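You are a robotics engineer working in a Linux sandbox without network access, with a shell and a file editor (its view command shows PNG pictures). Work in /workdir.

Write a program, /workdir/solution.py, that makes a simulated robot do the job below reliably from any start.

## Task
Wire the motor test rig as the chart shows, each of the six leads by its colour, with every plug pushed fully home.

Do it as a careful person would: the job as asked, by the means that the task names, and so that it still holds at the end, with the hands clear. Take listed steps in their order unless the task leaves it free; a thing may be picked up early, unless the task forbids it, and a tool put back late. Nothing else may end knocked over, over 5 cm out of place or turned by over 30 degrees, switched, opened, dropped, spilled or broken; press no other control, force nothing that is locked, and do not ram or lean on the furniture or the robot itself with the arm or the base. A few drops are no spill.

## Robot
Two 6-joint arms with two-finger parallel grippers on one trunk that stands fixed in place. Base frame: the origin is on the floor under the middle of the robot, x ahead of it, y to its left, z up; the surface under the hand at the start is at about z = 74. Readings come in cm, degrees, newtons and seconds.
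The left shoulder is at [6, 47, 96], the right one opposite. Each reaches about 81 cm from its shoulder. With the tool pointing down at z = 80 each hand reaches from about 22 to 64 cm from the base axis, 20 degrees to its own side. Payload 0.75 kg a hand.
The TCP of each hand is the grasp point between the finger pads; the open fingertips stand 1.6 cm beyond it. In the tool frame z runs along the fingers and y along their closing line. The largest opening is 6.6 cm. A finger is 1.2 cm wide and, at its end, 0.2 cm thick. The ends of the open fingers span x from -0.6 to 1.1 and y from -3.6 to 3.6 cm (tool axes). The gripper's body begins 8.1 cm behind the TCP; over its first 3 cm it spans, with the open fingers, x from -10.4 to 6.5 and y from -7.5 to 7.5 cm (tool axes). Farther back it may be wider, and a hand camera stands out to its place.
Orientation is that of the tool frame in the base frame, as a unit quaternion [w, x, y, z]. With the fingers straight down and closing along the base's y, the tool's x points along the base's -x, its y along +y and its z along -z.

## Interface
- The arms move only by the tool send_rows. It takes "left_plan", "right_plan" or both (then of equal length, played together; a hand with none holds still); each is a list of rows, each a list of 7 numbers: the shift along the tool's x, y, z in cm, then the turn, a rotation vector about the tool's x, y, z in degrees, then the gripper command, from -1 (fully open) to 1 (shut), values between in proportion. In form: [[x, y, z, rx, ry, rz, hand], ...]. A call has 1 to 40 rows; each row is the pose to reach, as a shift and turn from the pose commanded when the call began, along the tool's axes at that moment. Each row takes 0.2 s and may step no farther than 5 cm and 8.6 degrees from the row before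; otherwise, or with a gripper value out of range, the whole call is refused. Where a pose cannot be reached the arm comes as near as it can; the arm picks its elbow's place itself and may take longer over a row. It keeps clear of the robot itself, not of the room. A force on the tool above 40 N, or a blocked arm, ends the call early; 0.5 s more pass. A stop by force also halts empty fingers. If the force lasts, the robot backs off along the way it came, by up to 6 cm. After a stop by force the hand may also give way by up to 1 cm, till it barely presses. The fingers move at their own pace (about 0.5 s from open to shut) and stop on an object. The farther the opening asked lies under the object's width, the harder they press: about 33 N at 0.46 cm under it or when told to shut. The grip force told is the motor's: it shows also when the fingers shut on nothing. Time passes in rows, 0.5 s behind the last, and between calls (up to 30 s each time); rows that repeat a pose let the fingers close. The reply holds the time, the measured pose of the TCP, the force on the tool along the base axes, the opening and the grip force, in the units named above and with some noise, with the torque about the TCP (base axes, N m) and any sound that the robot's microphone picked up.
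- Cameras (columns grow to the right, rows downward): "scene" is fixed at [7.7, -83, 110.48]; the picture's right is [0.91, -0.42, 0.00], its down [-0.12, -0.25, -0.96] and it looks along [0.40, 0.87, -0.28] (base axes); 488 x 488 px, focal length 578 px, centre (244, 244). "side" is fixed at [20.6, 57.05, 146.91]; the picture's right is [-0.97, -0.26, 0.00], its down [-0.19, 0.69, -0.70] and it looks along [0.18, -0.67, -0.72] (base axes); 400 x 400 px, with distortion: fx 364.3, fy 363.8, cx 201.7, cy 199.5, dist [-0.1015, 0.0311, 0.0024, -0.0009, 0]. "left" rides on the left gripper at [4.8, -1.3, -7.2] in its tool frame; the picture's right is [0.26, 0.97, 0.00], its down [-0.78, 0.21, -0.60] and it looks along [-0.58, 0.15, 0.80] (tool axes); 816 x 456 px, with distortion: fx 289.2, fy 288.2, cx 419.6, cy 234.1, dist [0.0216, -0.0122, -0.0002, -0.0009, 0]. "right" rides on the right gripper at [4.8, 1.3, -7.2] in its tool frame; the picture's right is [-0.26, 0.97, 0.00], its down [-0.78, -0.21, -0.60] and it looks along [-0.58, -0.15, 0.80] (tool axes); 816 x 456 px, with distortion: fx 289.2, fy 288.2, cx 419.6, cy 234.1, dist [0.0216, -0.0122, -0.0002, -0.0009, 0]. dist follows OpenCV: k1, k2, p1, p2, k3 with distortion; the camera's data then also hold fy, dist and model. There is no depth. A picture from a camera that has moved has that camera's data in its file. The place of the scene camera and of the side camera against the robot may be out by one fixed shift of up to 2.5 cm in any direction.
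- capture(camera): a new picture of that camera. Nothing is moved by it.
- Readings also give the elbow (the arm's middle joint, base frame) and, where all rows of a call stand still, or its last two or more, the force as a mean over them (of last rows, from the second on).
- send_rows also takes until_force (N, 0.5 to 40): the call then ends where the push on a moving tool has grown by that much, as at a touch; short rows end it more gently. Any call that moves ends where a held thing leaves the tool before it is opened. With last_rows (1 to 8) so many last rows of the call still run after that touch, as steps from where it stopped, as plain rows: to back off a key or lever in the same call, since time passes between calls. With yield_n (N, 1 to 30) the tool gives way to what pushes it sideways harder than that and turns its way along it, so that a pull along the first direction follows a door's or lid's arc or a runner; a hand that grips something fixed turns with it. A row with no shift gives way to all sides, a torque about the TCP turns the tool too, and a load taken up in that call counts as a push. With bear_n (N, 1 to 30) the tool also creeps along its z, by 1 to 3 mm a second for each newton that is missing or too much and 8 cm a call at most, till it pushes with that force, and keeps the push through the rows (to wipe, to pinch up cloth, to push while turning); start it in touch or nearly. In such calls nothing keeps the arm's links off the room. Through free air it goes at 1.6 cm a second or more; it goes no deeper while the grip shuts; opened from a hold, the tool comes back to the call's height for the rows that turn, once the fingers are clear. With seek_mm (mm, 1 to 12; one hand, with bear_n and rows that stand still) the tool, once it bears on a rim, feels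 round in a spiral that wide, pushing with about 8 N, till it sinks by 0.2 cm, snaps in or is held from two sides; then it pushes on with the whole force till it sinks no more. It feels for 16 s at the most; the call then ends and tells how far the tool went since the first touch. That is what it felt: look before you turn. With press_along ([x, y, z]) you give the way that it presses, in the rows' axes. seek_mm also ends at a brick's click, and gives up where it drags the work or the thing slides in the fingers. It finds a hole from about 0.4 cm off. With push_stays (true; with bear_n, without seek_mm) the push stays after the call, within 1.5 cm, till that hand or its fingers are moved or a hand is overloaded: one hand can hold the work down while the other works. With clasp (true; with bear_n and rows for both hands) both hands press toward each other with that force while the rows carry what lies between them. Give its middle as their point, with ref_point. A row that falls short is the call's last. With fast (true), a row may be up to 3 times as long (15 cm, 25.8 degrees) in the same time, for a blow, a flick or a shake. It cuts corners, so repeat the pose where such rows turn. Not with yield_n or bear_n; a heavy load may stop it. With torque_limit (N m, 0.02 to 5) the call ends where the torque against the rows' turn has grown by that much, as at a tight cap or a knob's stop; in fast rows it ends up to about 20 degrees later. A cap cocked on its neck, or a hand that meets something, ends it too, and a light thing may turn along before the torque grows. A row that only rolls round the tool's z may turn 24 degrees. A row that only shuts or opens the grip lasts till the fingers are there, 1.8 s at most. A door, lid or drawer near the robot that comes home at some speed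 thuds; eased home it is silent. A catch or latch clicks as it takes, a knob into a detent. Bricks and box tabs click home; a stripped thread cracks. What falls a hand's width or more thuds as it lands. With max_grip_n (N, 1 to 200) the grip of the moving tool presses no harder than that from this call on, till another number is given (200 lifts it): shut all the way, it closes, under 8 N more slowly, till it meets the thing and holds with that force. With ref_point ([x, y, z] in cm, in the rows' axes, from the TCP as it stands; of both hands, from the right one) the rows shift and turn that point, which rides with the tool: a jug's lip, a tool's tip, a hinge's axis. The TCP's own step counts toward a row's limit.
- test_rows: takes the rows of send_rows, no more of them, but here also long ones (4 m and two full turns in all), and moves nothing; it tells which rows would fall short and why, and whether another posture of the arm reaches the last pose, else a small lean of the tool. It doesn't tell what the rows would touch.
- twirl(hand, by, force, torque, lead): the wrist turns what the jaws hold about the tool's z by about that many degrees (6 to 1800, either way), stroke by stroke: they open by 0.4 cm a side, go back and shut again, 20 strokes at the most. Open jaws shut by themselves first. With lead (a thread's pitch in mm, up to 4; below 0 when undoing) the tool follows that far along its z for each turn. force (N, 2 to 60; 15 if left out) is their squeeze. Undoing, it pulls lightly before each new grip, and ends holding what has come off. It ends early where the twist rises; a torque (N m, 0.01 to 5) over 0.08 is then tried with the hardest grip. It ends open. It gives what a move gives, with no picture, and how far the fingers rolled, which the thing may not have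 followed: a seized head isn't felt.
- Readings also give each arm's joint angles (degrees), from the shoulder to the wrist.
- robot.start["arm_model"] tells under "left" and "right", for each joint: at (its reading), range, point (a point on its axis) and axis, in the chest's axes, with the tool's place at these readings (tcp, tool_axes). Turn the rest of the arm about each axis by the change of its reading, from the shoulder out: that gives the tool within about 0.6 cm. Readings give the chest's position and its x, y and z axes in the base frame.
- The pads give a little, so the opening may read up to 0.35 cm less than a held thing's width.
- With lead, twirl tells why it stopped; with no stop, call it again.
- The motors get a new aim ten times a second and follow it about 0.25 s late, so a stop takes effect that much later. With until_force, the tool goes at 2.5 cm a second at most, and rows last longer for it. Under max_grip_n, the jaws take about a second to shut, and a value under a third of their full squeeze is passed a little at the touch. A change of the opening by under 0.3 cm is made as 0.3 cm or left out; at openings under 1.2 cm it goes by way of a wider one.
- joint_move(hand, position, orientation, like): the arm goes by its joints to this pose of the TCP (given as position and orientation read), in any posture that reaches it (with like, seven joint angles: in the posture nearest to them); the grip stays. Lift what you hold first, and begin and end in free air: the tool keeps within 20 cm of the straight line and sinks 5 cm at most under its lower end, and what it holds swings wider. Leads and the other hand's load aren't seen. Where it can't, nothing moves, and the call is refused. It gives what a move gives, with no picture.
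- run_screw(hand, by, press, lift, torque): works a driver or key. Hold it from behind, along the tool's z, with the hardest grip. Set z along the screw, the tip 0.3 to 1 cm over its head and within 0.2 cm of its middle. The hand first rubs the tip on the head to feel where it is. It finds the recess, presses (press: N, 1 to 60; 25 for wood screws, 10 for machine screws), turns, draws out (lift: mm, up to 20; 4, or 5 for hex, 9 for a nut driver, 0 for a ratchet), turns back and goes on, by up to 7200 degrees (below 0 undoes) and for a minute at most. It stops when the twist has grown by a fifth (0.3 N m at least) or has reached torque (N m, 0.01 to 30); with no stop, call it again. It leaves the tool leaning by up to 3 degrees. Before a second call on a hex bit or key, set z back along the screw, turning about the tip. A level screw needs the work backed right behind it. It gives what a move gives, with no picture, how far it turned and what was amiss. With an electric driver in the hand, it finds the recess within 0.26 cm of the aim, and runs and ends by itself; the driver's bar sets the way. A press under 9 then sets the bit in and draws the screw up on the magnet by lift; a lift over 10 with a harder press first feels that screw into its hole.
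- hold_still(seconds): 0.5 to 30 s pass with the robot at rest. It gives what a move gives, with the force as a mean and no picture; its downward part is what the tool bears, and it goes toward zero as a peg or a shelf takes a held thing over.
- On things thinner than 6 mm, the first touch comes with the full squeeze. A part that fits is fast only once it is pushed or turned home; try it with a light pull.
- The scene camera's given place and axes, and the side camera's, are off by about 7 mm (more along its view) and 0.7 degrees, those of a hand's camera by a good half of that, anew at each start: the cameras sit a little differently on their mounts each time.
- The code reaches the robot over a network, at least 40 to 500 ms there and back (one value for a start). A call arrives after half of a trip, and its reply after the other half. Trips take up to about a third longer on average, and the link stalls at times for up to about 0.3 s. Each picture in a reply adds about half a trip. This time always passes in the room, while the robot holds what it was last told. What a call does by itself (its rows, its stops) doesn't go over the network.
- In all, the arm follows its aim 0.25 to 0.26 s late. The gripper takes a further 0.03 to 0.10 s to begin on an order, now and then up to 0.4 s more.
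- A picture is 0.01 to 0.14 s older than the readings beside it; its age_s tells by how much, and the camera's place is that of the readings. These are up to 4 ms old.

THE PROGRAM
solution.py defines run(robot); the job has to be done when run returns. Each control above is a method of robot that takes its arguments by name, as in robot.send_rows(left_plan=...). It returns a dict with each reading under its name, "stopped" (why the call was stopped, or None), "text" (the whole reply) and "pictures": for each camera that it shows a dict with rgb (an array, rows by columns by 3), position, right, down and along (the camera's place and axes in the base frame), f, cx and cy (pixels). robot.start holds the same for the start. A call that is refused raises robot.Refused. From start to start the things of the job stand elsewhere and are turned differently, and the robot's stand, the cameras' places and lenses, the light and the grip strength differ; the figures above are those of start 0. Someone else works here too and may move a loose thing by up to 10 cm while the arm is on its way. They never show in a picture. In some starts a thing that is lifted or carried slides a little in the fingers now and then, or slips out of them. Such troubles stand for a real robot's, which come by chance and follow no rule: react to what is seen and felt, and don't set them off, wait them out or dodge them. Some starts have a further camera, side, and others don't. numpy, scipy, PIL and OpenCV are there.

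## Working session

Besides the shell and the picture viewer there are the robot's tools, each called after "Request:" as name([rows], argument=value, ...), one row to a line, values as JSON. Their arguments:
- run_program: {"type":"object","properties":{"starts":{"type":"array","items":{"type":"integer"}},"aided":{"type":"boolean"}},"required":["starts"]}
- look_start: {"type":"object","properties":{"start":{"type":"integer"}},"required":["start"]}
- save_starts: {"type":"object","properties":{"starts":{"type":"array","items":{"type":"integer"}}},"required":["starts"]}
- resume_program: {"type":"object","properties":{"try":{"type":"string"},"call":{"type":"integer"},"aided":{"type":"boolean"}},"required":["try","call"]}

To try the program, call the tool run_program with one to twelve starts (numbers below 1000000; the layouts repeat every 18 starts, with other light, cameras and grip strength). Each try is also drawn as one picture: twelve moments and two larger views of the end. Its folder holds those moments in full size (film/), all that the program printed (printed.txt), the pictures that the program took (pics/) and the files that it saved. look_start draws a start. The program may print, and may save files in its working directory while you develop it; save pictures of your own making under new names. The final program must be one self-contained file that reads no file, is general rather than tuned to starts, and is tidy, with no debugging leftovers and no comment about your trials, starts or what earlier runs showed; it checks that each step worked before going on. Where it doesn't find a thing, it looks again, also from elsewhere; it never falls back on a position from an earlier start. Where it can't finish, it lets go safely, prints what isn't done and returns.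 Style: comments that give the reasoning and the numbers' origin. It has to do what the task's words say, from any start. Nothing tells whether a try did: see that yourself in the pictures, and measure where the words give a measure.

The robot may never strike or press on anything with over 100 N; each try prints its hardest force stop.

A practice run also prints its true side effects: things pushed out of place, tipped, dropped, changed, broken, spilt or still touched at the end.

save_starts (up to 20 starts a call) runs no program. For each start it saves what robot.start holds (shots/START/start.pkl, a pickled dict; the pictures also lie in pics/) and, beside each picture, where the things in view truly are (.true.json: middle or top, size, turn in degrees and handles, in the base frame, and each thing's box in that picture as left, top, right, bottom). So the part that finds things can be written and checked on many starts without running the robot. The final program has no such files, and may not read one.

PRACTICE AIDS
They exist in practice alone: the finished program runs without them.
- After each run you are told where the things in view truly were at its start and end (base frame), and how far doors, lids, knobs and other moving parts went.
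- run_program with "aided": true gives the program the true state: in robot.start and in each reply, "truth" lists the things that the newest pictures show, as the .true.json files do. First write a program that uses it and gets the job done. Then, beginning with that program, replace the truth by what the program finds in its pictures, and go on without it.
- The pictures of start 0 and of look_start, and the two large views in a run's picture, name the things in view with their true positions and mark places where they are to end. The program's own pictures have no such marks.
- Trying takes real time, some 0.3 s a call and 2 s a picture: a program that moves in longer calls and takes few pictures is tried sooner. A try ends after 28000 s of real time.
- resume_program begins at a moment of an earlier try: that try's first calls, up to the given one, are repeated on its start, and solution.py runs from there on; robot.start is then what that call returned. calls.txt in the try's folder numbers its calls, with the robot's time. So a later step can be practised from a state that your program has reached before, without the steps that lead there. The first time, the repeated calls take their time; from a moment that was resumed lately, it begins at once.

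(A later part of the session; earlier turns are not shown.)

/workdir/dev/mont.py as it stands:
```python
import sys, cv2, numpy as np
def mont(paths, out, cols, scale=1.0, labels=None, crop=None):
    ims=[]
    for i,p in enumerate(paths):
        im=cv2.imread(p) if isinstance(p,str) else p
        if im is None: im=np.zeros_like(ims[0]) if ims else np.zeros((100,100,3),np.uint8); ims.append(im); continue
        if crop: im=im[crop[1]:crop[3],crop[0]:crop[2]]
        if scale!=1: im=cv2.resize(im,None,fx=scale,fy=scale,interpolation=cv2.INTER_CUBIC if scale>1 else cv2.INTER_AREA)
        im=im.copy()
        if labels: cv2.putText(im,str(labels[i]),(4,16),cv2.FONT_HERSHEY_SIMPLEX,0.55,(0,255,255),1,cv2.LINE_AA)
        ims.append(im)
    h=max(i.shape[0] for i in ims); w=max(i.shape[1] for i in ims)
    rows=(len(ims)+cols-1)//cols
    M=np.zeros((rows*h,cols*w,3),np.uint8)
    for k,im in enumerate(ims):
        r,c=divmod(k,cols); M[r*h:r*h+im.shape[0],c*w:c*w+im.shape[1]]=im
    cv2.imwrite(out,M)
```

```bash
cd /workdir/dev; cat src/30_vision* src/40_hand* src/45_models*; cat mk.py devtail.py off.py /tmp/ed.py
```

```text
# ------------------------------------------------------------------ fitting solid models to pictures

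class Solid:
    """A convex part: the hull of some points, grown by a radius.

    look says how its outline shows: EDGE as any change of colour, LINE as a thin light line, a colour
    direction as a step up along it towards the inside, and None if the part merely hides others.
    """

    def __init__(self, points, radius=0.0, look=EDGE, weight=1.0):
        self.points, self.radius, self.look, self.weight = np.array(points, float), radius, look, weight
        self.planes = None
        if np.linalg.matrix_rank(self.points - self.points[0], tol=1e-6) == 3:
            self.planes = np.unique(ConvexHull(self.points).equations.round(6), axis=0) - [0, 0, 0, radius]

    def outline(self, eye, step):
        """Points of the silhouette as seen from eye, with their outward normals."""
        rays = self.points - eye
        ahead = unit(unit(rays).mean(0))
        side = unit(np.cross(ahead, [0.31, 0.53, 0.79]))
        flat = rays @ np.c_[side, np.cross(ahead, side)] / np.maximum(rays @ ahead, 1e-3)[:, None]
        order = cv2.convexHull((flat * 1e3).astype(np.float32), returnPoints=False)[:, 0]
        a, b = self.points[order], self.points[np.roll(order, -1)]
        normals = unit(np.cross(b - eye, a - eye))
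        length = np.degrees(norm(np.cross(unit(a - eye), unit(b - eye)), axis=1))
        count = np.ceil(length / step - 0.25).astype(int).clip(0)
        which = np.repeat(np.arange(len(a)), count)
        share = (np.arange(len(which)) - np.repeat(np.cumsum(count) - count, count) + 0.5) / count[which]
        return a[which] + share[:, None] * (b - a)[which] + self.radius * normals[which], normals[which]

    def holds(self, points, margin=0.0):
        return (points @ self.planes[:, :3].T + self.planes[:, 3] < margin).all(1)

    def hides(self, eye, points, margin=0.0):
        """Which of the points lie behind or inside this part, grown by the margin."""
        if self.planes is None:
            return np.zeros(len(points), bool)
        outside = self.planes[:, :3] @ eye + self.planes[:, 3] - margin
        rate = (points - eye) @ self.planes[:, :3].T
        cross = -outside / np.where(np.abs(rate) < 1e-9, 1e-9, rate)
        enter = np.where(rate < 0, cross, 0).max(1)
        return (enter < np.where(rate >= 0, cross, np.inf).min(1)) & (enter < 1)


def box(x, y, z, radius=0.0, **how):
    """A box with rounded edges, from its extent along each axis."""
    spans = [{low + radius, high - radius} if high > low else {low} for low, high in (x, y, z)]
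    return Solid(list(itertools.product(*spans)), radius, **how)


def rod(axis, spans, centre=(0, 0, 0), **how):
    """A cylinder, cone or disc along an axis, from (place along it, radius) pairs."""
    angle = np.linspace(0, 2 * np.pi, 16, endpoint=False)
    rings = [np.c_[np.full(16, at), radius * np.cos(angle), radius * np.sin(angle)] for at, radius in spans]
    return Solid(np.roll(np.vstack(rings), axis, axis=1) + centre, **how)


class View:
    """A hand camera's picture, freed of distortion, with the joint angles and opening that go with it."""

    def __init__(self, picture, arm, joints, gap):
        self.arm, self.joints, self.gap = arm, joints, gap
        self.spots, self.matches = None, {}
        self.focal = np.array([picture["f"], picture.get("fy", picture["f"])], float)
        self.centre = np.array([picture["cx"], picture["cy"]], float)
        self.rgb = np.ascontiguousarray(picture["rgb"][..., :3])
        self.size = self.rgb.shape[1::-1]
        lens = np.array([[self.focal[0], 0, self.centre[0]], [0, self.focal[1], self.centre[1]], [0, 0, 1]])
        maps = cv2.initUndistortRectifyMap(lens, np.array(picture.get("dist", np.zeros(5)), float), None, lens,
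                                           self.size, cv2.CV_32FC1)
        self.rgb = cv2.remap(self.rgb, *maps, cv2.INTER_CUBIC, borderMode=cv2.BORDER_REPLICATE)
        self.refresh()

    def refresh(self):
        """Works out the camera's pose under the arm's present calibration."""
        self.tool = self.arm.forward(self.joints + self.arm.offsets)
        self.camera = self.tool @ self.arm.mount

    def from_tool(self):
        """The same picture with the tool's frame taken for the room's, in which a held thing stands still."""
        twin = copy.copy(self)
        twin.tool, twin.camera = np.eye(4), self.arm.mount
        return twin

    def pixels(self, local):
        return local[:, :2] / np.maximum(local[:, 2:], 1e-3) * self.focal + self.centre

    def project(self, points):
        return self.pixels(apply(inv(self.camera), points))

    def rays(self, pixels):
        return np.c_[(pixels - self.centre) / self.focal, np.ones(len(pixels))] @ self.camera[:3, :3].T

    def on_level(self, pixels, height):
        rays = self.rays(pixels)
        return self.camera[:3, 3] + rays * (height - self.camera[2, 3]) / np.minimum(rays[:, 2:], -1e-3)

    def colours(self, pixels):
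        grid = (pixels if pixels.ndim == 3 else pixels[None]).astype(np.float32)
        out = cv2.remap(self.rgb, grid, None, cv2.INTER_LINEAR, borderMode=cv2.BORDER_REPLICATE)
        return out.reshape(*pixels.shape[:-1], 3).astype(np.float32)

    def inside(self, pixels, border=4):
        return ((pixels > border) & (pixels < np.array(self.size) - 1 - border)).all(-1)

    def shows(self, points, margin=0.15):
        """Which points of the room are in the picture and not behind the fingers."""
        seen = self.inside(self.project(points))
        local, eye = apply(inv(self.tool), points), self.arm.mount[:3, 3]
        for side in (1, -1):
            mirror, shift = np.array([1, side, 1]), np.array([0, self.gap / 2, 0])
            for part in FINGER:
                seen &= ~part.hides(eye * mirror - shift, local * mirror - shift, margin)
        return seen


def edge_offsets(view, pixels, normals, looks, reach):
    """For each outline point, how many pixels outward the picture has its edge, and that edge's contrast."""
    steps = np.arange(-reach - 1.5, reach + 1.6, 0.5)
    line = pixels[:, None] + steps[:, None] * normals[:, None]
    along = normals[:, None, ::-1] * [1, -1]
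    profile = sum(view.colours(line + k * along) for k in (-1, 0, 1)) / 3
    profile = gaussian_filter1d(profile, 1.0 + reach / 8, axis=1)
    slope = profile[:, :-4] - profile[:, 4:]
    grey = profile.mean(2)
    response = np.einsum("nsc,nc->ns", slope, looks[:, :3])
    response += looks[:, 3:4] * norm(slope, axis=2) / np.sqrt(3)
    response += looks[:, 4:5] * (2 * grey[:, 2:-2] - grey[:, :-4] - grey[:, 4:]) * 2
    before, here, after, steps = response[:, :-2], response[:, 1:-1], response[:, 2:], steps[3:-3]
    # Of the peaks, a near and fairly strong one beats a far and somewhat stronger one.
    merit = np.where((here >= before) & (here > after), np.sqrt(here.clip(0)), 0) * np.exp(-0.7 * (steps / reach) ** 2)
    best = np.arange(len(pixels)), merit.argmax(1)
    bend = np.minimum(before[best] + after[best] - 2 * here[best], -1e-6)
    return steps[best[1]] + 0.25 * (before[best] - after[best]) / bend, np.where(merit[best] > 0, here[best], 0)


def visible_outline(view, solids, frame, step=0.6, fingers=True):
    """The outline points of a model that the view can see: points and normals in the model's frame, and their parts."""
    eye = apply(inv(frame), view.camera[:3, 3])
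    shown = [k for k, solid in enumerate(solids) if solid.look is not None]
    pieces = [solids[k].outline(eye, step) for k in shown]
    points, normals = (np.vstack([piece[k] for piece in pieces]) for k in (0, 1))
    owner = np.repeat(shown, [len(piece[0]) for piece in pieces])
    # Tested a little outside the outline and in front of it, so that the surface a part sits on does not hide it.
    probe = points + 0.05 * normals + 0.12 * unit(eye - points)
    keep = view.shows(apply(frame, points), 0.05) if fingers else view.inside(view.project(apply(frame, points)))
    for k, solid in enumerate(solids):
        # Against a part of its own colour, an outline does not show even if it lies in front.
        alike = np.array([other.look == solid.look != EDGE for other in solids])[owner, None]
        keep &= (owner == k) | ~solid.hides(eye, np.where(alike, 2 * probe - eye, probe))
    return points[keep], normals[keep], owner[keep]


def edge_rows(view, solids, frame, reach, **how):
    """Compares a model's outline with a picture.

    Gives for each outline point how its pixel moves with a nudge of the model, how far off the
    picture's edge is, how much it should count and which part it belongs to.
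    """
    points, normals, owner = visible_outline(view, solids, frame, **how)
    if not len(points):
        return np.zeros((0, 6)), np.zeros(0), np.zeros(0), owner
    to_camera = inv(view.camera) @ frame
    local, across = apply(to_camera, points), normals @ to_camera[:2, :3].T
    looks = np.array([solid.look or (0,) * 5 for solid in solids], float)[owner]
    offset, contrast = edge_offsets(view, view.pixels(local), unit(across), looks, reach)
    scale = view.focal[0] / (local[:, 2] * norm(across, axis=1))
    motion = scale[:, None] * np.c_[normals, np.radians(np.cross(points, normals))]
    # Steps of under 4 grey levels are grain; from 15 on an edge counts in full.
    weight = ((contrast - 4) / 11).clip(0, 1) * np.array([solid.weight for solid in solids])[owner]
    return motion, offset, weight, owner


class Fit(NamedTuple):
    frame: np.ndarray
    share: float  # the share of the visible outline that lies on an edge of the picture
    count: int    # the number of visible outline points


def fit_model(views, solids, frame, sigma, reaches=(6, 4, 3, 2, 2), prior=None, **how):
    """Moves a model until its outline lies on the edges of the pictures.

    solids is a list of parts, or a function that gives one for a view. sigma says how far the pose may
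    stray from the prior along and about each of its own axes.
    """
    prior = frame if prior is None else prior
    stiffness = np.diag(1 / np.square(sigma))
    for reach in reaches:
        rows = [edge_rows(view, solids(view) if callable(solids) else solids, frame, reach, **how) for view in views]
        motion, offset, weight = (np.concatenate([row[k] for row in rows]) for k in range(3))
        step, back, left = np.zeros(6), between(frame, prior), offset
        for _ in range(4):
            # Neighbouring points share their errors, so each is trusted to no better than a pixel.
            robust = weight / (1 + (left / (0.3 * reach)) ** 2) ** 2 / max(1, 0.3 * reach) ** 2
            normal = motion.T @ (robust[:, None] * motion) + stiffness
            step = np.linalg.solve(normal, motion.T @ (robust * offset) + stiffness @ back)
            left = offset - motion @ step
        frame = nudged(frame, step)
    share = float(np.sum((weight > 0.15) * np.exp(-0.5 * left ** 2)) / max(len(left), 1))
    return Fit(frame, share, len(left))
# ------------------------------------------------------------------ the hand and its calibration

# The finger on the +y side in the tool's frame, with the jaws shut (measured from the hand camera's pictures).
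# These hulls cover it generously and tell what it hides: the wedge, the round knuckle and the root.
FINGER = [
    Solid([(-0.14, 0, 1.66), (0.87, 0, 1.68), (-0.14, 0.2, 1.66), (0.85, 0.2, 1.68), (-2.96, 0.78, -6),
           (2.0, 0.6, -4.2), (2.06, 2.9, -4.5), (-2.4, 3.2, -6)], look=None),
    rod(1, [(0.62, 1.15), (3.5, 1.15)], (1.75, 0, -4.95), look=None),
    box((-3.0, 2.0), (0.78, 3.9), (-8.0, -5.6), look=None),
]
# The three straight edges that always stand out against the background: front, tip and back.
FINGER_EDGES = np.array([[(-0.22, 0.016, 1.41), (-2.31, 0.597, -4.25)],
                         [(-0.09, -0.008, 1.65), (0.81, 0.003, 1.675)],
                         [(0.854, 0.245, 1.57), (1.344, 1.32, -0.89)]])


def finger_edges(view):
    shift = [0, view.gap / 2, 0]
    return [Solid((edge + shift) * [1, side, 1]) for edge in FINGER_EDGES for side in (1, -1)]


def calibrate_mount(arm, views):
    """Finds where the camera sits on the tool from the fingers' edges; tells whether they were found."""
    for view in views:
        view.camera = arm.given_mount
    # The stated error of a hand camera is about 4 mm and 0.4 degrees, up to 40 pixels at the fingers.
    starts = [pose([x, y, 0]) for x in (-0.4, 0, 0.4) for y in (-0.5, 0, 0.5)]
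    fits = [fit_model(views, finger_edges, start, [0.5, 0.5, 0.5, 0.6, 0.6, 0.6], (16, 10, 6, 3, 2),
                      prior=np.eye(4), fingers=False, step=1.0) for start in starts]
    best = max(fits, key=lambda fit: fit.share)
    arm.mount = arm.seen_mount = inv(best.frame) @ arm.given_mount
    for view in views:
        view.refresh()
    return best.share > 0.6


def keypoints(view):
    """Directions (in the camera's axes) and descriptors of the distinct spots outside the fingers."""
    if view.spots is None:
        grey = cv2.cvtColor(view.rgb, cv2.COLOR_RGB2GRAY)
        grey = (255 * (grey / 255) ** 0.7).astype(np.uint8)
        found, described = cv2.SIFT_create(1500, contrastThreshold=0.025).detectAndCompute(grey, None)
        # SIFT doubles the picture first, which shifts its results by a quarter pixel.
        pixels = np.array([spot.pt for spot in found]).reshape(-1, 2) - 0.25
        described = np.zeros((0, 128), np.float32) if described is None else described
        free = view.shows(view.camera[:3, 3] + 30 * view.rays(pixels), 0.25)
        view.spots = ((pixels[free] - view.centre) / view.focal,
                      np.sqrt(described[free] / (described[free].sum(1, keepdims=True) + 1e-9)))
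    return view.spots


def matched_spots(first, second):
    """The spots that two pictures share, checked for being consistent with some camera motion."""
    if second not in first.matches:
        (here, looks), (there, others) = keypoints(first), keypoints(second)
        first.matches[second] = np.zeros((0, 4))
        if min(len(here), len(there)) >= 15:
            likeness = looks @ others.T
            top = np.argsort(-likeness, axis=1)[:, :2]
            nearest, runner_up = (2 - 2 * np.take_along_axis(likeness, top, 1)).T
            mutual = likeness.argmax(0)[top[:, 0]] == np.arange(len(here))
            pairs = np.c_[here, there[top[:, 0]]][mutual & (nearest < 0.75 ** 2 * runner_up)]
            if len(pairs) >= 15:
                _, good = cv2.findEssentialMat(pairs[:, :2], pairs[:, 2:], np.eye(3), cv2.RANSAC, 0.999,
                                               1 / first.focal[0])
                if good is not None and good.sum() >= 12:
                    first.matches[second] = pairs[good[:, 0] > 0]
    return first.matches[second]


def calibrate_joints(arms, views):
    """Finds the joint offsets under which the rays to matched spots meet; gives the median miss in pixels."""
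    pairs = [(i, j, matched_spots(views[i], views[j])) for i, j in itertools.combinations(range(len(views)), 2)
             if 3 < norm(views[i].camera[:3, 3] - views[j].camera[:3, 3]) < 32]
    pairs = [(i, j, spots[::len(spots) // 60 + 1]) for i, j, spots in pairs if len(spots)]
    if len(pairs) < len(views):
        return np.inf
    first, second = (np.concatenate([np.full(len(pair[2]), pair[k]) for pair in pairs]) for k in (0, 1))
    spots = np.vstack([pair[2] for pair in pairs])
    here, there = np.c_[spots[:, :2], np.ones(len(spots))], np.c_[spots[:, 2:], np.ones(len(spots))]
    # The wrist's offsets reach several degrees; the mount is known from the fingers to about 0.4 mm and 0.2 degrees.
    sigma = np.tile([1.5, 1.5, 1.5, 5, 5, 5, 0.02, 0.02, 0.03, 0.1, 0.1, 0.1], len(arms))

    def misses(values):
        for arm, own in zip(arms, (values * sigma).reshape(-1, 12)):
            arm.offsets, arm.mount = own[:6], pose(own[6:9], rot(own[9:])) @ arm.seen_mount
        for view in views:
            view.refresh()
        cameras = np.array([view.camera for view in views])
        axes_a, axes_b = cameras[first, :3, :3], cameras[second, :3, :3]
        ray_a, ray_b = np.einsum("nij,nj->ni", axes_a, here), np.einsum("nij,nj->ni", axes_b, there)
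        base = cameras[second, :3, 3] - cameras[first, :3, 3]
        plane_a, plane_b = np.cross(base, ray_a), np.cross(base, ray_b)
        slopes = np.c_[np.einsum("ni,nij->nj", plane_a, axes_b[:, :, :2]),
                       np.einsum("ni,nij->nj", plane_b, axes_a[:, :, :2])]
        return views[0].focal[0] * (plane_a * ray_b).sum(1) / norm(slopes, axis=1)

    values = np.concatenate([np.r_[arm.offsets, np.zeros(6)] for arm in arms]) / sigma
    for tolerance in (30, 20, 10, 6, 4, 2, 1, 1, 0.6, 0.6, 0.6):
        miss = misses(values)
        slope = np.array([(misses(values + 1e-3 * step) - miss) / 1e-3 for step in np.eye(len(values))]).T
        # Each spot enters many pairs, so a single match is trusted to only four times the tolerance.
        weight = 1 / (1 + (miss / tolerance) ** 2) ** 2 / (4 * tolerance) ** 2
        values = values - np.linalg.solve(slope.T @ (weight[:, None] * slope) + np.eye(len(values)),
                                          slope.T @ (weight * miss) + values)
    return float(np.median(np.abs(misses(values))))
# ------------------------------------------------------------------ the things of the job
# All sizes were measured by fitting these shapes to calibrated pictures.

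BODY = 2.6      # length of a plug's body; a plug's frame lies in the body's front face, with x towards the tip
RELIEF = 1.0    # length of the strain relief behind the body
SOCKET_HEIGHT = 3.9


class Lead(NamedTuple):
    name: str
    look: tuple     # how its colour stands out
    contrast: float  # how far, as the logarithm of a ratio of colours; about two thirds of what is usual
    body: tuple     # half the width and half the height of a plug's body
    tip: tuple      # length and radius of a pin, or length, half width and half height of a tongue
    port: float     # its socket on the driver, to the left of the driver's middle
    device: str     # the unit that it goes to

    def solids(self):
        (wide, high), (length, *section) = self.body, self.tip
        # The metal tips mirror their surroundings, so their edges count for less.
        if len(section) == 1:
            tip = rod(0, [(-0.1, section[0]), (length - 0.05, section[0])], weight=0.5)
        else:
            tip = box((-0.1, length), (-section[0], section[0]), (-section[1], section[1]), 0.02)
        return [box((0.02 - BODY, -0.01), (-wide, wide), (-high, high), 0.21, look=self.look), tip,
                rod(0, [(0.05 - BODY, 0.42), (-BODY - RELIEF, 0.27)], look=self.look),
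                rod(0, [(0.05 - BODY - RELIEF, 0.2), (-BODY - RELIEF - 1, 0.2)], look=None)]


# The chart: each colour, its socket on the driver and the unit at its other end.
LEADS = [
    Lead("red", (0.6, -0.3, -0.3, 0, 0), 0.6, (0.84, 0.59), (0.8, 0.59, 0.25), 9.0, "X motor"),
    Lead("green", (-0.7, 1.0, -0.3, 0, 0), 0.25, (0.84, 0.59), (0.8, 0.59, 0.25), 5.4, "Y motor"),
    Lead("blue", (-0.6, -0.1, 0.7, 0, 0), 0.35, (0.84, 0.59), (0.8, 0.59, 0.25), 1.8, "Z motor"),
    Lead("yellow", (0.3, 0.3, -0.6, 0, 0), 0.7, (0.64, 0.64), (1.4, 0.17), -1.8, "probe"),
    Lead("white", LIGHT, 0.3, (0.84, 0.59), (0.9, 0.6, 0.225), -5.4, "jog unit"),
    Lead("black", DARK, 0.55, (0.64, 0.64), (0.9, 0.26), -9.0, "supply"),
]


def casing(depth, half_width, height, radius):
    """A unit's box and the tab by which it is screwed down; the frame lies at the foot of its front, x inward."""
    return [box((0, depth), (-half_width, half_width), (0, height), radius), box((-1.6, 0.1), (-1.2, 1.2), (0, 0.17))]


def mouth(y, *size, x=0.0, look=LINE):
    """A socket's rim: round, with one size, or oblong, with two. It is what is aimed at, so it counts threefold."""
    if len(size) == 1:
        return rod(0, [(x, size[0])], (0, y, SOCKET_HEIGHT), look=look, weight=3)
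    return box((x, x), (y - size[0], y + size[0]), (SOCKET_HEIGHT - size[1], SOCKET_HEIGHT + size[1]), look=look, weight=3)


MOTOR = casing(5.5, 2.73, 2.54, 0.15) + [
    box((-0.045, 1.35), (-1.2, 1.2), (2.54, 5.05), 0.08, look=LIGHT), mouth(0, 0.685, 0.322, x=-0.045, look=DARK),
    box((1.85, 5.34), (-2.05, 2.05), (2.54, 7.38), 0.2)]
UNITS = {
    "Y motor": MOTOR, "X motor": MOTOR, "Z motor": MOTOR,
    "driver": casing(8.9, 11.42, 7.3, 0.15) + [mouth(y, 0.7, 0.34) for y in (9.0, 5.4, 1.8)]
    + [mouth(-1.8, 0.25), mouth(-5.4, 0.7, 0.32), mouth(-9.0, 0.354)],
    "probe": casing(5.0, 2.46, 6.85, 0.25) + [mouth(0, 0.26), rod(2, [(7.68, 1.69), (8.27, 1.69)], (2.55, 0, 0))],
    "jog unit": casing(8.0, 3.49, 6.93, 0.24) + [mouth(0, 0.7, 0.32), rod(2, [(6.93, 2.72), (7.66, 2.72)], (4.05, 0, 0)),
                                                 rod(2, [(7.66, 2.11), (8.68, 2.11)], (4.05, 0, 0))],
    "supply": casing(9.8, 3.92, 6.87, 0.2) + [mouth(0, 0.35)],
}
# Where each unit stands along the row, to the left of the driver's middle.
ROW = {"Y motor": 33.5, "X motor": 25.5, "Z motor": 17.5, "driver": 0, "probe": -17, "jog unit": -25.5, "supply": -35.5}
"""builds a development solution.py: the parts + recorder + log + checkpoints.  mk.py [try:call[:hack file]]... for resumes"""
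import glob,sys
from rec import load
src=''.join(open(f).read()+'\n\n' for f in sorted(glob.glob('/workdir/dev/src/*.py')))
C=[]
for a in sys.argv[1:]:
    run,call,*hack=a.split(':'); call=int(call); d,L=load(run); first=open(d+'/log.txt').readline().split(); base=int(first[1]) if first[0]=='@' else 0
    r=next(r for _,_,r in L[call-base::-1] if 'left_position' in r)
    C.append((r['left_position']+r['right_position'],d,call,open(hack[0]).read() if hack else ''))
src+=f'CANDIDATES={C!r}\n'+open('/workdir/dev/devtail.py').read()
open('/workdir/solution.py','w').write(src)
import sys, time, traceback, pickle
sys.path.insert(0, '/workdir/dev')
from rec import Recorder, load
np.set_printoptions(precision=2, suppress=True, linewidth=200, legacy='1.25')
_log = open('log.txt', 'w'); _run = run; _states = {}; _t0 = time.time()
def note(*words): print(*words, file=_log, flush=True)
_ARM = ('offsets', 'mount', 'seen_mount', 'given_mount', 'command', 'grip', 'sag')
def checkpoint(job):
    b = job.bench
    _states[job.link.robot.n] = pickle.dumps(dict(arms=[{k: getattr(a, k) for k in _ARM} for a in job.arms], units=b.units, loose={l.name: p for l, p in b.loose.items()},
        plugged=[SOCKETS.index(s) for s in b.plugged], working=job.working and job.working.hand, dips={l.name: d for l, d in b.dips.items()}))
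    pickle.dump(_states, open('states.pkl', 'wb')); note('@', job.link.robot.n, round(time.time() - _t0), round(time.process_time()))
def restore(job):
    if not RESUME: return False
    s = pickle.loads(pickle.load(open(RESUME[0] + '/states.pkl', 'rb'))[RESUME[1]])
    for a, d in zip(job.arms, s['arms']): a.__dict__.update(d)
    b = job.bench = Bench(job.arms, s['units']); b.loose = {l: s['loose'][l.name] for l in LEADS}; b.plugged = {SOCKETS[k] for k in s['plugged']}
    b.dips.update({l: s.get('dips', {}).get(l.name, 0) for l in LEADS})
    job.working = {a.hand: a for a in job.arms}.get(s['working']); return True
RESUME = None
def run(robot):
    global RESUME
    if CANDIDATES:
        here = np.r_[robot.start['left_position'], robot.start['right_position']]
        _, *RESUME = min(CANDIDATES, key=lambda c: norm(here - c[0])); exec(RESUME[2], globals())
    r = Recorder(robot)
    if RESUME:
        first = load(RESUME[0].split('/')[-1])[1][0][2]; r.start = dict(robot.start); r.n = RESUME[1]; note('@', r.n, 0, 0)
        for k in ('arm_model', 'chest position'): r.start.setdefault(k, first[k])
        r.start['pictures'] = first['pictures']
        r.f.seek(0); r.f.truncate(); r.put('start', {}, r.start)
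    try: _run(r)
    except Exception:
        note(traceback.format_exc()); raise
    note('real', round(time.time() - _t0), 'cpu', round(time.process_time()))
"""offline: state(run, checkpoint) -> bench, arms, views by call"""
from lib import *
import rec,types
def note(*a): print(*a)
import lib; lib.note=note
def state(run,cp,calls=()):
    d,L=rec.load(run); first=open(d+'/log.txt').readline().split(); base=int(first[1]) if first[0]=='@' else 0
    s=pickle.loads(pickle.load(open(d+'/states.pkl','rb'))[cp])
    link=Link(types.SimpleNamespace(start=L[0][2],n=0)); arms=[Arm(h,link) for h in ('left','right')]
    for a,x in zip(arms,s['arms']): a.__dict__.update(x)
    b=Bench(arms,s['units']); b.loose={l:s['loose'][l.name] for l in LEADS}; b.plugged={SOCKETS[k] for k in s['plugged']}
    F=rec.picfiles(d); caps=[n for n,(name,_,_) in enumerate(L) if name=='capture']; F=F[-len(caps):]; V={}
    for n,f in zip(caps,F):
        if n+base in calls:
            h=L[n][1]['camera']; p=dict(L[n][2]['pictures'][h]); p['rgb']=cv2.imread(f)[...,::-1]
            last=next(r for name,_,r in L[n::-1] if 'left_position' in r)
            V[n+base]=arms[h=='right'].view(p,last[h+'_finger_gap'])
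    return b,arms,V
import re
def sub(f,a,b):
    p='/workdir/dev/src/'+f; s=open(p).read()
    assert s.count(a)==1,(f,s.count(a),a[:60])
    open(p,'w').write(s.replace(a,b))
```

```bash
cd /workdir/dev; export OMP_NUM_THREADS=1; cat lg.py; cat odd.py; python odd.py 021 | cut -c1-220 | head -120
```

```text
"""lg.py run [from to]: compact log"""
import sys,re
L=open(f'/workdir/runs/{sys.argv[1]}/log.txt').read().replace('array(','').split('\n')
a,b=(int(sys.argv[2]),int(sys.argv[3])) if len(sys.argv)>3 else (0,9999)
out=[];cur=0
f=lambda l:[float(x) for x in re.findall(r'-?\d+\.?\d*(?:e-?\d+)?',l)]
line=''
for l in L:
    t=l.strip()
    if t.startswith('@'):
        cur=int(t.split()[1]); 
        if line: out.append(line)
        line=f'@{cur}' if a<=cur<=b else ''; continue
    if not a<=cur<=b: continue
    v=f(t)
    if t.startswith('refind'): line+=f' {t.split()[1]}{int(v[0])}'+''.join(f'({v[k]:.0f},{v[k+1]:.0f} {v[k+3]:.0f}°'+(f' r{v[k+4]:.0f}' if abs(v[k+4])>15 else '')+')' for k in range(1,len(v),5))
    elif '->' in t: line+=' | '+re.sub(r' t \d.*','',t.split('->')[1]).replace('back ','b').replace('open ','o').replace('risk ','r').replace(' b1.45','').replace(' r0.0 ',' ').replace(' o2.7','').replace('right ','R').replace('left ','L').replace('  ',' ').strip()+' |'
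    elif t.startswith('hover'): line+=f' h{v[3]}'+(f'^{v[4]:.0f}' if abs(v[4])>6 else '')
    elif t.startswith('lower'): m=max(abs(v[1]-1.4),abs(v[2]),abs(v[3])); line+=f' d{m:.2f}' if m>0.2 else ''
    elif t.startswith('shut'): line+=f' g{v[0]}'
    elif t.startswith('in hand again'): line+=f' AGAIN{v[0]}({v[2]},{v[4]},{v[6]})' if v[0]>last+0.05 else ''
    elif t.startswith('in hand all'): line+=f' a{v[0]}'
    elif t.startswith('in hand'): line+=f' i{v[0]}'; last=v[0]
    elif t.startswith('socket'): line+=f' s{v[0]}'
    elif t.startswith('aim'): line+=' A'
    elif t.startswith('stroke'): line+='.'
    elif t.startswith('press'): line+=f' {int(v[0])}:{v[1]}'+('*' if 'snap' in t else '')
    elif t.startswith('withdraw'): line+=' W'
    elif t.startswith('seated'): line+=f' {t.split()[1][:3]}{t.split()[2][0]}:{v[0]}/{v[2]}'
    elif t.startswith('MISS'): line+=' M' if max(map(abs,v[1:]))<4 else ' '+t
    else: line+=' '+t[:170]
out.append(line); print('\n'.join(o for o in out if o))
"""odd.py run-prefix : only the log lines in which something unusual happened, and the inspection"""
import sys,glob,subprocess,re
for d in sorted(glob.glob(f'/workdir/runs/{sys.argv[1]}*')):
    r=d.split('/')[-1]; out=subprocess.run(['python','lg.py',r],capture_output=True,text=True).stdout.split('\n'); print('==',r,'stagings',sum('STAGE' in l for l in out))
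    for l in out:
        l=re.sub(r'stopped in row \d+ \(\w+ hand\): |\(the readings.*?measured one|; the commanded pose is now the measured one','',l)
        if 'OPEN' in l or ' blas:' in l:
            m=re.findall(r'(\w{4}):([\d.]+)/(-?\d+\.\d+)',l); print('  insp',len(m),'min share',min(float(x[1]) for x in m),'out',min(float(x[2]) for x in m),[x[1:] for x in m if x[0][:3]=='bla'],'reseat' in l and 'RESEAT' or '',l[l.find('OPEN'):][:90] if 'OPEN' in l else '')
        elif re.search(r'FAILED|STOP|MISS| M |TUG|topple|NO WAY|lost|awkward| W |tilted|STUCK|Trace|RESTATE|26:|r0\.[2-9]|\) *$|\d *$',re.sub(r'0:-?[\d.]+$|g[\d.]+$','!',l)) and not l.startswith(' survey'): print(' ',l[:420])
== 021_start56 stagings 2
  @201 green1(43,-7 -70°) | driver R30 skew12 o3.0 | h0.87^10 tilted 20... g1.6 i0.64 a0.64 s0.85 A.... 8:0.59 14:1.02*
  @290 white2(46,-25 31°) | driver R20 | h0.85. g1.58 i0.44 a0.46 s0.83 A.. 8:0.24 14:0.4 W A.... 8:0.34 14:0.76*
  insp 12 min share 0.61 out -0.05 [('0.61', '0.01'), ('0.77', '-0.04')]  OPEN [] t 723.4 call 390 real 875 cpu 36 
== 021_start57 stagings 3
  @207 green1(38,-7 -92°) | driver R25 | h0.84..... g2.69 FAILED pick
  @220 green1(38,-7 -92°) | driver R25 r0.3 | h0.8.. d0.23 g1.57 i0.69 a0.69 s0.85 A... 8:0.37 14:0.93*
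  insp 12 min share 0.63 out -0.03 [('0.63', '0.03'), ('0.69', '0.03')]  OPEN [] t 684.3 call 429 real 920 cpu 38 
== 021_start63 stagings 4
  @135 red1(43,-3 -54°) | driver R25 skew12 o3.0 | h0.85..... g1.6 i0.3 AGAIN0.97(-0.11,-0.0,-33.04) awkward -6.075500456507456 [37.75 75.72 11.24  5.01 99.36 39.56] False FAILED insert
  @226 green1(44,-7 -66°) | driver R30 skew12 o3.0 | h0.82^8 tilted 22.... g1.6 i0.69 a0.69 s0.79 A..... 8:0.2 14:0.94*
  @275 yellow1(46,-26 -39°) | probe R30 o2.3 | h0.81..... g2.3 FAILED pick
  @311 white1(50,-38 25°)(47,-33 25°) | jog unit R20 | h0.91.... g1.58 i0.59 a0.6 s0.8 A..... 8:0.1 14:0.38 W A..... 8:0.13 14:0.43 W i0.45 AGAIN0.83(-0.37,0.56,-22.04) awkward 10.330332442596784 [ 7.04 42.06 79.15  0.59
  @355 white2(50,-38 20°)(50,-31 17°) | jog unit R20 | h0.85. g1.58 i0.61 a0.69 s0.74 A..... 8:0.24 14:0.5 W A.. 8:0.05 14:0.26 W i0.86 awkward 11.358664343692368 [ 7.35 40.07 82.56 -0.23 56.1   7.42] False FAILED insert
  @456 white1(49,-28 78°) | driver R25 b1.0 skew-12 o3.0 | h0.72^9 tilted 16. d0.22 g1.6 i0.57 a0.58 s0.79 A... 8:0.41 14:0.8*
  insp 12 min share 0.7 out -0.17 [('0.7', '0.01'), ('0.78', '-0.03')]  OPEN [] t 893.0 call 552 real 1155 cpu 47 
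== 021_start64 stagings 2
  insp 12 min share 0.75 out -0.05 [('0.75', '0.01'), ('0.78', '-0.02')]  OPEN [] t 637.4 call 381 real 799 cpu 34 
== 021_start67 stagings 3
  @97 red1(37,9 27°)(40,4 28°) | X motor L30 r0.39 | h0.84.... g1.57 i0.33 AGAIN0.59(0.02,0.51,4.09) a0.59 s0.86 A... 8:0.26 14:0.71*
  @324 white1(46,-21 38°) | driver R20 | h0.8..... g1.57 i0.43 a0.45 s0.82 A... 8:0.35 14:0.75 20:0.75 26:0.82 STOP 351 the force on the tool passed its limit at 44 N  32:1.19*
  insp 12 min share 0.53 out -0.08 [('0.53', '-0.07'), ('0.73', '-0.08')]  OPEN [] t 801.3 call 427 real 962 cpu 42 
== 021_start69 stagings 4
  @85 blue1(44,-4 -23°) | Z motor L35 r0.6 | h0.79... g1.65 i0.57 a0.59 s0.78 A... 8:0.2 14:0.58*
  @199 green1(41,15 -62°) | L20  STAGE [37.31 -9.17] -90 | h0.96..... g2.7 FAILED pick
  @285 yellow28
  @440 yellow28
  insp 12 min share 0.04 out -0.39 [('0.64', '0.0'), ('0.67', '-0.04')]  
  @531 yellow28
  insp 12 min share 0.05 out -0.39 [('0.61', '0.02'), ('0.72', '-0.03')]  
  @623 yellow28
  insp 12 min share 0.04 out -0.38 [('0.61', '0.04'), ('0.76', '-0.08')]  OPEN [('yellow', 'probe')] t 1284.6 call 716 real 1424 cpu 144 
== 021_start72 stagings 2
  @155 green1(43,22 -3°)(43,28 -4°) | Y motor L20 | h0.91. d0.26 g1.59 i0.7 a0.69 s0.84 A.... 8:0.64 14:0.94 20:1.01 26:1.34*
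  @233 yellow1(50,-6 -65°) | TUG L10 b11.1 o1.6 covered |.. g0.06 FAILED pick
  @247 yellow1(50,-6 -65°) | TUG L10 b11.6 o1.6 covered |.. g0.06 FAILED pick
  @259 yellow1(49,-6 -65°) | TUG L10 b12.1 o1.6 covered |... g0.12
  @273 yellow4(49,6 4°) | TUG L10 b9.1 o1.6 r0.02 covered |.... d0.24 g0.22
  @313 yellow1(42,-0 -2°) | driver R45 o2.3 | h0.6^9 tilted 26. g1.19 i0.56 a0.56 s0.86 A.. 8:0.74 14:1.32 20:1.55*
  insp 12 min share 0.66 out -0.2 [('0.66', '-0.0'), ('0.79', '-0.03')]  OPEN [] t 764.3 call 451 real 1149 cpu 53 
== 021_start74 stagings 2
  @130 red1(50,-2 -32°) | driver R40 skew24 o3.5 | h0.79^8 tilted 32... g1.58 i0.63 a0.61 s0.86 A..... 8:0.29 14:0.9*
  @200 green1(43,-6 -67°) | driver R30 skew12 o3.0 | h0.79^8 tilted 22..... g1.61 i0.68 a0.68 s0.88 A... 8:0.55 14:0.94*
  @297 white3(47,-25 28° r-90).. d0.71 topple right 10 1.0 [-0.01 -0.36 -0.05  0.71 -0.11  0.09]
  insp 12 min share 0.59 out -0.04 [('0.59', '0.02'), ('0.7', '0.01')]  OPEN [] t 608.8 call 398 real 815 cpu 41 
== 021_start75 stagings 3
  insp 12 min share 0.52 out -0.14 [('0.62', '0.01'), ('0.52', '0.07')]  OPEN [] t 733.2 call 416 real 910 cpu 38 
== 021_start78 stagings 4
  @256 white1(45,-33 8° r-86)(45,-38 -12° r63)
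  @301 white2(44,-32 15°)(45,-36 -17°) | driver R15 o2.3 r0.23 | h0.74... g1.57 i0.51 AGAIN0.76(0.09,0.32,-11.86) awkward 14.01864846729299 [27.41 35.78 90.79 -4.64 46.92 31.02] False FAILED insert
  @323 white2(45,-32 15°)(47,-37 3°) | driver R15 o2.3 | h0.91^7 tilted 13. g1.57 i0.69 a0.64 s0.84 A.. 8:0.45 14:0.98*
  @347 white1(48,-36 -9° r-60) | R10 b4.1 o1.3 r0.74 covered STAGE [ 45.21 -41.19] -30 | h0.6.. d0.26 g0.06 FAILED pick
  @357 white1(48,-36 -17°) | TUG R10 b10.1 o1.6 r0.73 covered |. d0.30 g0.38 STOP 365 the arm was blocked
  @367 white1(48,-36 -15°) | TUG R10 b9.6 o1.6 r0.73 covered |.... g0.29 STOP 377 the force on the tool passed its limit at 40 N 
  @379 white1(48,-37 -20°) | TUG R10 b9.6 o1.6 r0.74 covered |... d0.29 g0.7
  @390 white1(45,-36 -26°) | jog unit R20 b2.0 o2.3 r1.31 | h0.68.. g1.6 i0.46 a0.46 s0.75 A.. 8:0.34 14:0.5 20:0.6 STOP 412 the force on the tool passed its limit at 40 N  26:0.79 STOP 413 the force on the tool passed i
  insp 12 min share 0.07 out -0.2 [('0.31', '-0.0'), ('0.07', '-0.2')]  
  @441 black4(43,-31 44°) | R10 b4.1 o1.3 r0.22 covered STAGE [ 42.27 -26.18] 8 | h0.58.. g0.45
  @495 black28
  insp 12 min share 0.62 out -0.14 [('0.62', '-0.03'), ('0.8', '0.03')]  OPEN [] t 918.8 call 579 real 1302 cpu 89 
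== 021_start81 stagings 3
  @166 green1(41,12 25°)(39,17 25°) | Y motor L30 | h0.83... g1.58 i0.64 a0.64 s0.82 A.... 8:0.19 14:0.44 W A..... 8:0.27 14:0.47 W i0.66 a0.66 s0.64 A..... 8:0.5 14:0.93*
  @235 green1(44,-7 -62°) | driver R30 skew12 o3.0 | h0.83^7 tilted 28..... g2.98 FAILED pick
  insp 12 min share 0.6 out -0.11 [('0.6', '-0.01'), ('0.78', '-0.03')]  OPEN [] t 776.0 call 466 real 970 cpu 44 
== 021_start85 stagings 2
  @92 red1(37,9 27°)(40,4 28°) | X motor L30 b1.0 r0.27 | h0.83... g1.65 i0.55 a0.54 s0.7 A.. 8:0.33 14:0.51 20:0.57 STOP 114 the force on the tool passed its limit at 40 N  26:0.57 STOP 115 the force on the tool passed 
  @156 green3(54,20 107°) NO WAY green
  @317 green3(54,20 107°) NO WAY green
  insp 12 min share 0.0 out -0.03 [('0.59', '-0.02'), ('0.75', '0.0')]  
  @354 green3(54,20 106°) NO WAY green
  insp 12 min share 0.0 out -0.04 [('0.6', '-0.01'), ('0.75', '0.03')]  
  @390 green3(54,20 106°) NO WAY green
  insp 12 min share 0.0 out -0.05 [('0.53', '-0.01'), ('0.76', '-0.0')]  OPEN [('green', 'driver'), ('green', 'Y motor')] t 637.0 call 427 real 846 cpu 68 
```

```bash
cd /workdir/dev; cat ly1.py; cat pl2.py | head -50; cat lib.py | head -60; ls /workdir/ /workdir/tries 2>/dev/null | head -40
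```

```text
from off import *
import glob,functools
rec.load=functools.lru_cache(2)(rec.load)
runs={}
for d in sorted(glob.glob('/workdir/runs/02*')+glob.glob('/workdir/runs/016*')): runs[int(d.split('start')[1])%18]=d.split('/')[-1]
COL=[(0,0,255),(0,160,0),(255,80,0),(0,200,230),(200,120,200),(0,0,0)]; ims=[]; keep={}
for k in range(18):
    b,arms,V=state(runs[k],47,range(48)); b.chart(list(V.values())); m=b.map
    S=6; y,x=np.meshgrid(np.arange(46,-46,-1/S),np.arange(2,-33,-1/S)); P=apply(b.row,np.stack([x,y,0*x],-1))
    im=np.full((*x.shape,3),235.)
    for l,c in zip(LEADS,COL): a=m.at(m.solid[l],P)[...,None]; im=im*(1-a)+a*np.array(c)
    im=im.astype(np.uint8); px=lambda d,a:(int((46-a)*S),int((2-d)*S))
    for l,c in zip(LEADS,COL):
        a0,a1=l.port,ROW[l.device]; h=abs(a1-a0)/2; t=np.linspace(0,np.pi,40)
        deep=np.sqrt(2*(37/np.pi)**2-h*h) if h<14 else 9.5
        pts=[px(0,a0)]+[px(-3.6-deep*np.sin(u),(a0+a1)/2+(a0-a1)/2*np.cos(u)) for u in t]+[px(0,a1)]
        cv2.polylines(im,[np.array(pts)],False,c,1,cv2.LINE_AA)
    ims.append(im); m.views=[]; keep[k]=(runs[k],b.units,{l.name:p for l,p in b.loose.items()},m.points,m.weight,{l.name:m.colour[l] for l in LEADS},{l.name:m.solid[l] for l in LEADS})
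pickle.dump(keep,open('cache/layouts.pkl','wb'))
mont(ims,'/workdir/v/a.png',3,1.0,labels=[str(k) for k in range(18)])
from off import *
import time
for run,cp,name,calls in (('016_start36',249,'yellow',range(249,257)),('016_start20',196,'red',range(196,205)),('016_start42',363,'white',range(363,369)),('016_start39',193,'green',range(193,198)),('016_start39',209,'green',range(209,214)),('016_start33',156,'red',range(156,165)),('016_start49',191,'green',range(191,197)),('017_start39',231,'green',range(231,235)),('017_start39',245,'green',range(245,249)),('018_start36',267,'yellow',range(277,283)),('018_start36',298,'yellow',range(298,302)),('018_start36',308,'yellow',range(308,314))):
    b,arms,V=state(run,cp,calls); lead=next(l for l in LEADS if l.name==name); vs=[v for v in V.values() if v.tool[2,3]>84]
    b.chart(vs[-4:]); b.loose[lead]=[f.frame for f in b.map.plugs(lead,len(b.open_sockets(lead)))]; t=time.time(); w=b.next_way(lead)
    print(run,cp,middle_of(b.loose[lead][0]),round(heading_of(b.loose[lead][0])),w and (w.socket and w.socket.unit,w.arm.hand,w.pitch,w.grasp.back,w.grasp.skew,round(w.grasp.opening,1),round(w.grasp.risk,2),round(w.cost),None if w.spot is None else (w.spot[:2,3],round(heading_of(w.spot)))),round(time.time()-t,1))
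"""dev loader: executes the src parts in one namespace"""
import glob as _g, os as _os
for _f in sorted(_g.glob('/workdir/dev/src/*.py')):
    exec(compile(open(_f).read(),_f,'exec'))
import pickle
np.set_printoptions(precision=2,suppress=True,linewidth=170)
from mont import mont
def start_of(n): return pickle.load(open(f'/workdir/shots/{n}/start.pkl','rb'))
def oldpics(run): return [e for e in pickle.load(open(f'/workdir/runs/{run}/log.pkl','rb')) if e['kind']=='pic']
def draw(view,items,scale=2,gamma=0.7,crop=None,flip=True,pad=25,**how):
    im=(255*(view.rgb[...,::-1]/255.)**gamma).astype(np.uint8)
    im=cv2.resize(im,None,fx=scale,fy=scale,interpolation=cv2.INTER_CUBIC); allp=[]
    for k,(solids,frame) in enumerate(items):
        p,n,o=visible_outline(view,solids,frame,**how)
        if not len(p): continue
        uv=(view.project(apply(frame,p))+0.5)*scale-0.5; allp.append(uv)
        for u in uv: cv2.circle(im,(int(round(u[0]*16)),int(round(u[1]*16))),12,[(0,255,255),(255,0,255),(255,255,0)][k%3],-1,cv2.LINE_AA,4)
    if crop=='auto' and allp:
        a=np.vstack(allp); lo=np.maximum(a.min(0)-pad*scale,0).astype(int); hi=(a.max(0)+pad*scale).astype(int); im=im[lo[1]:hi[1],lo[0]:hi[0]]
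    elif isinstance(crop,tuple): im=im[int(max(crop[1],0)*scale):int(crop[3]*scale),int(max(crop[0],0)*scale):int(crop[2]*scale)]
    return np.ascontiguousarray(im[::-1,::-1]) if flip else im
/workdir/:
dev
pics
runs
shots
solution.py
start0
v
```

```bash
cd /workdir/dev; export OMP_NUM_THREADS=1; timeout 560 python ly1.py; ls -la /workdir/v/a.png
```

```text
-rw-r--r-- 1 agent agent 1048625 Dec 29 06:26 /workdir/v/a.png
```

View /workdir/v/a.png

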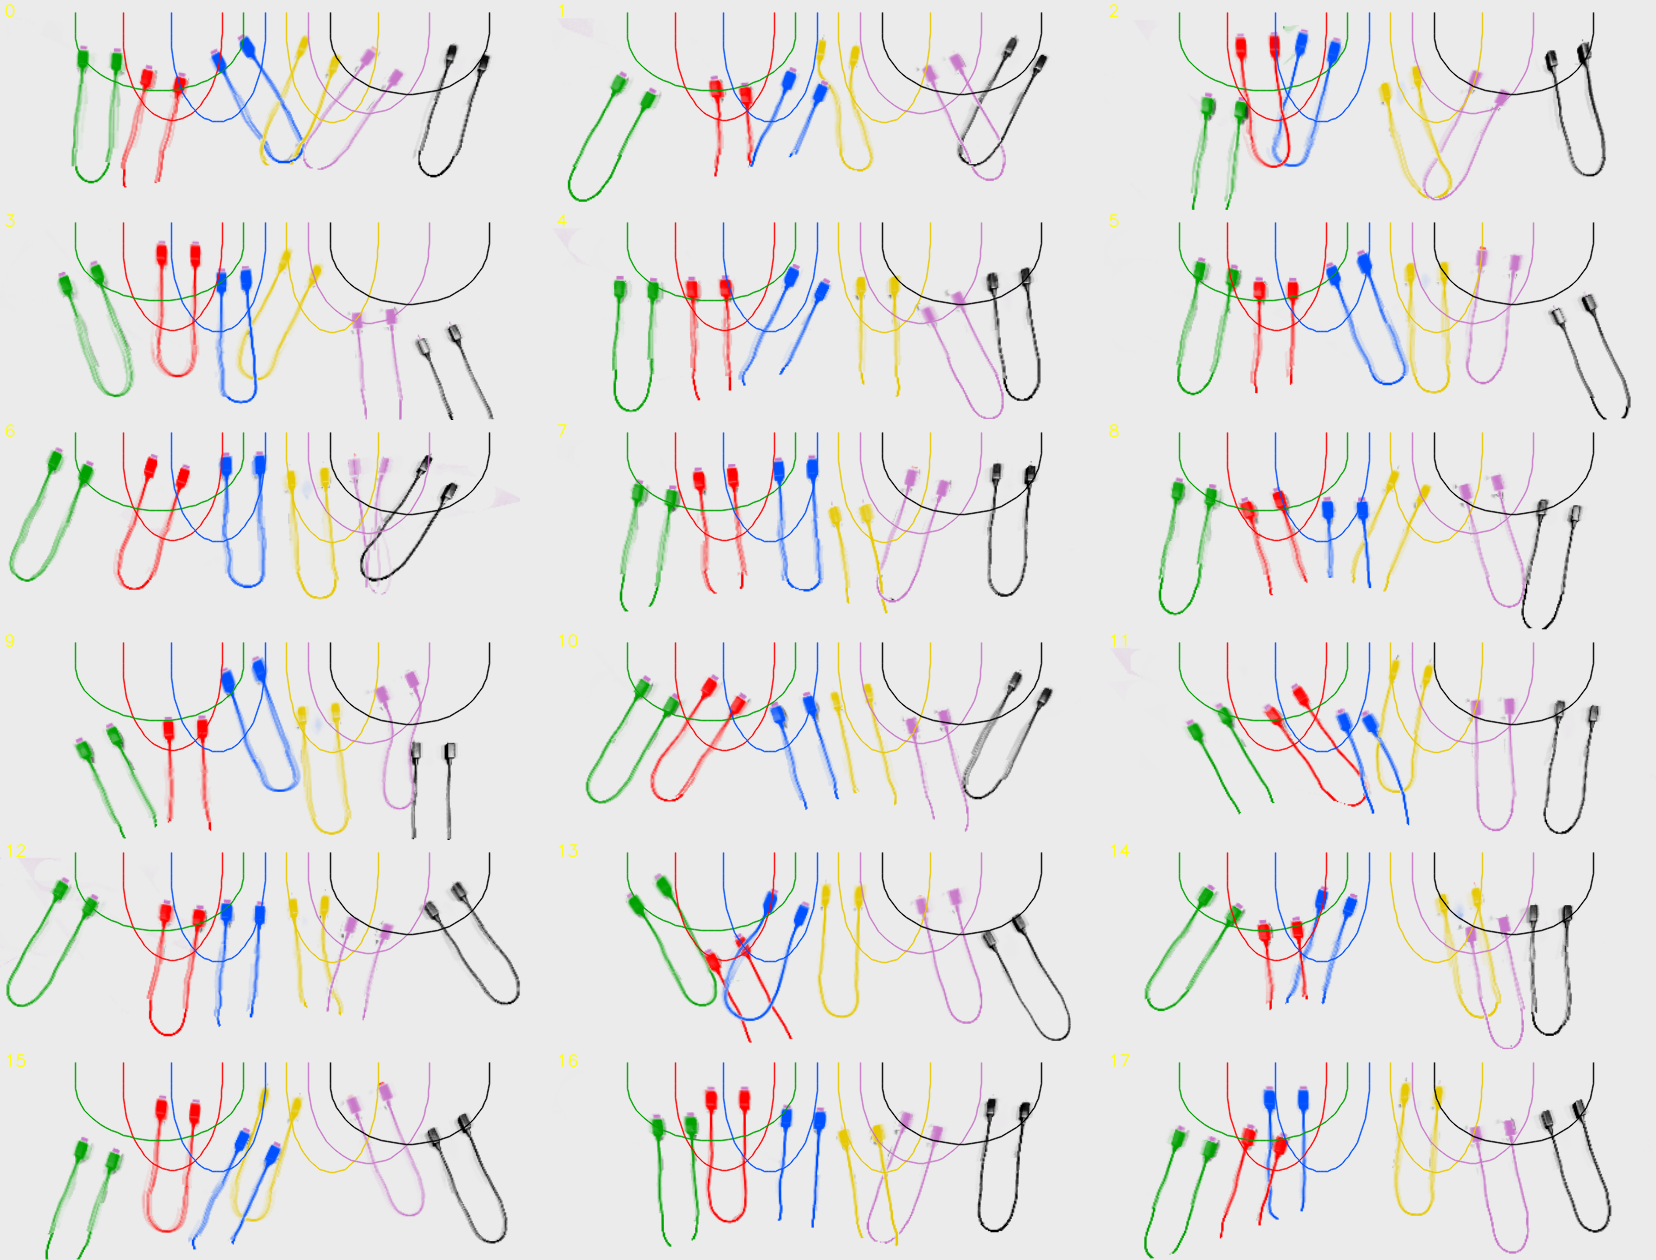

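```bash
cd /workdir/dev; diff -r src src_run021; ls /workdir/runs/021_start72; cat ins2.py | head -60; head -c 1500 /workdir/runs/021_start72/printed.txt
```

```text
diff -r src/30_vision.py src_run021/30_vision.py
148,150c148
<         # Against a part of its own colour, an outline does not show even if it lies in front.
<         alike = np.array([other.look == solid.look != EDGE for other in solids])[owner, None]
<         keep &= (owner == k) | ~solid.hides(eye, np.where(alike, 2 * probe - eye, probe))
---
>         keep &= (owner == k) | ~solid.hides(eye, probe)
calls.txt
film
film.png
log.txt
pics
printed.txt
rec.pkl
solution.py
states.pkl
import pickle,numpy as np
np.set_printoptions(precision=2,suppress=True,linewidth=200)
R=[r for p in('020','021') for r in pickle.load(open(f'cache/res_{p}.pkl','rb')) if r[4]==1]
for g in (('red','green','blue'),('white',),('yellow',),('black',)):
    S=[r for r in R if r[2] in g]; print(g,len(S))
    for k in S[0][6]:
        A=np.array([r[6][k] for r in S]); m=np.median(A,0); print('  %-6s'%k,'med',m,'mad',1.48*np.median(np.abs(A-m),0),'p90',np.percentile(np.abs(A-m),90,axis=0))
    print('  share',np.percentile([r[7] for r in S],[0,5,50]))
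```

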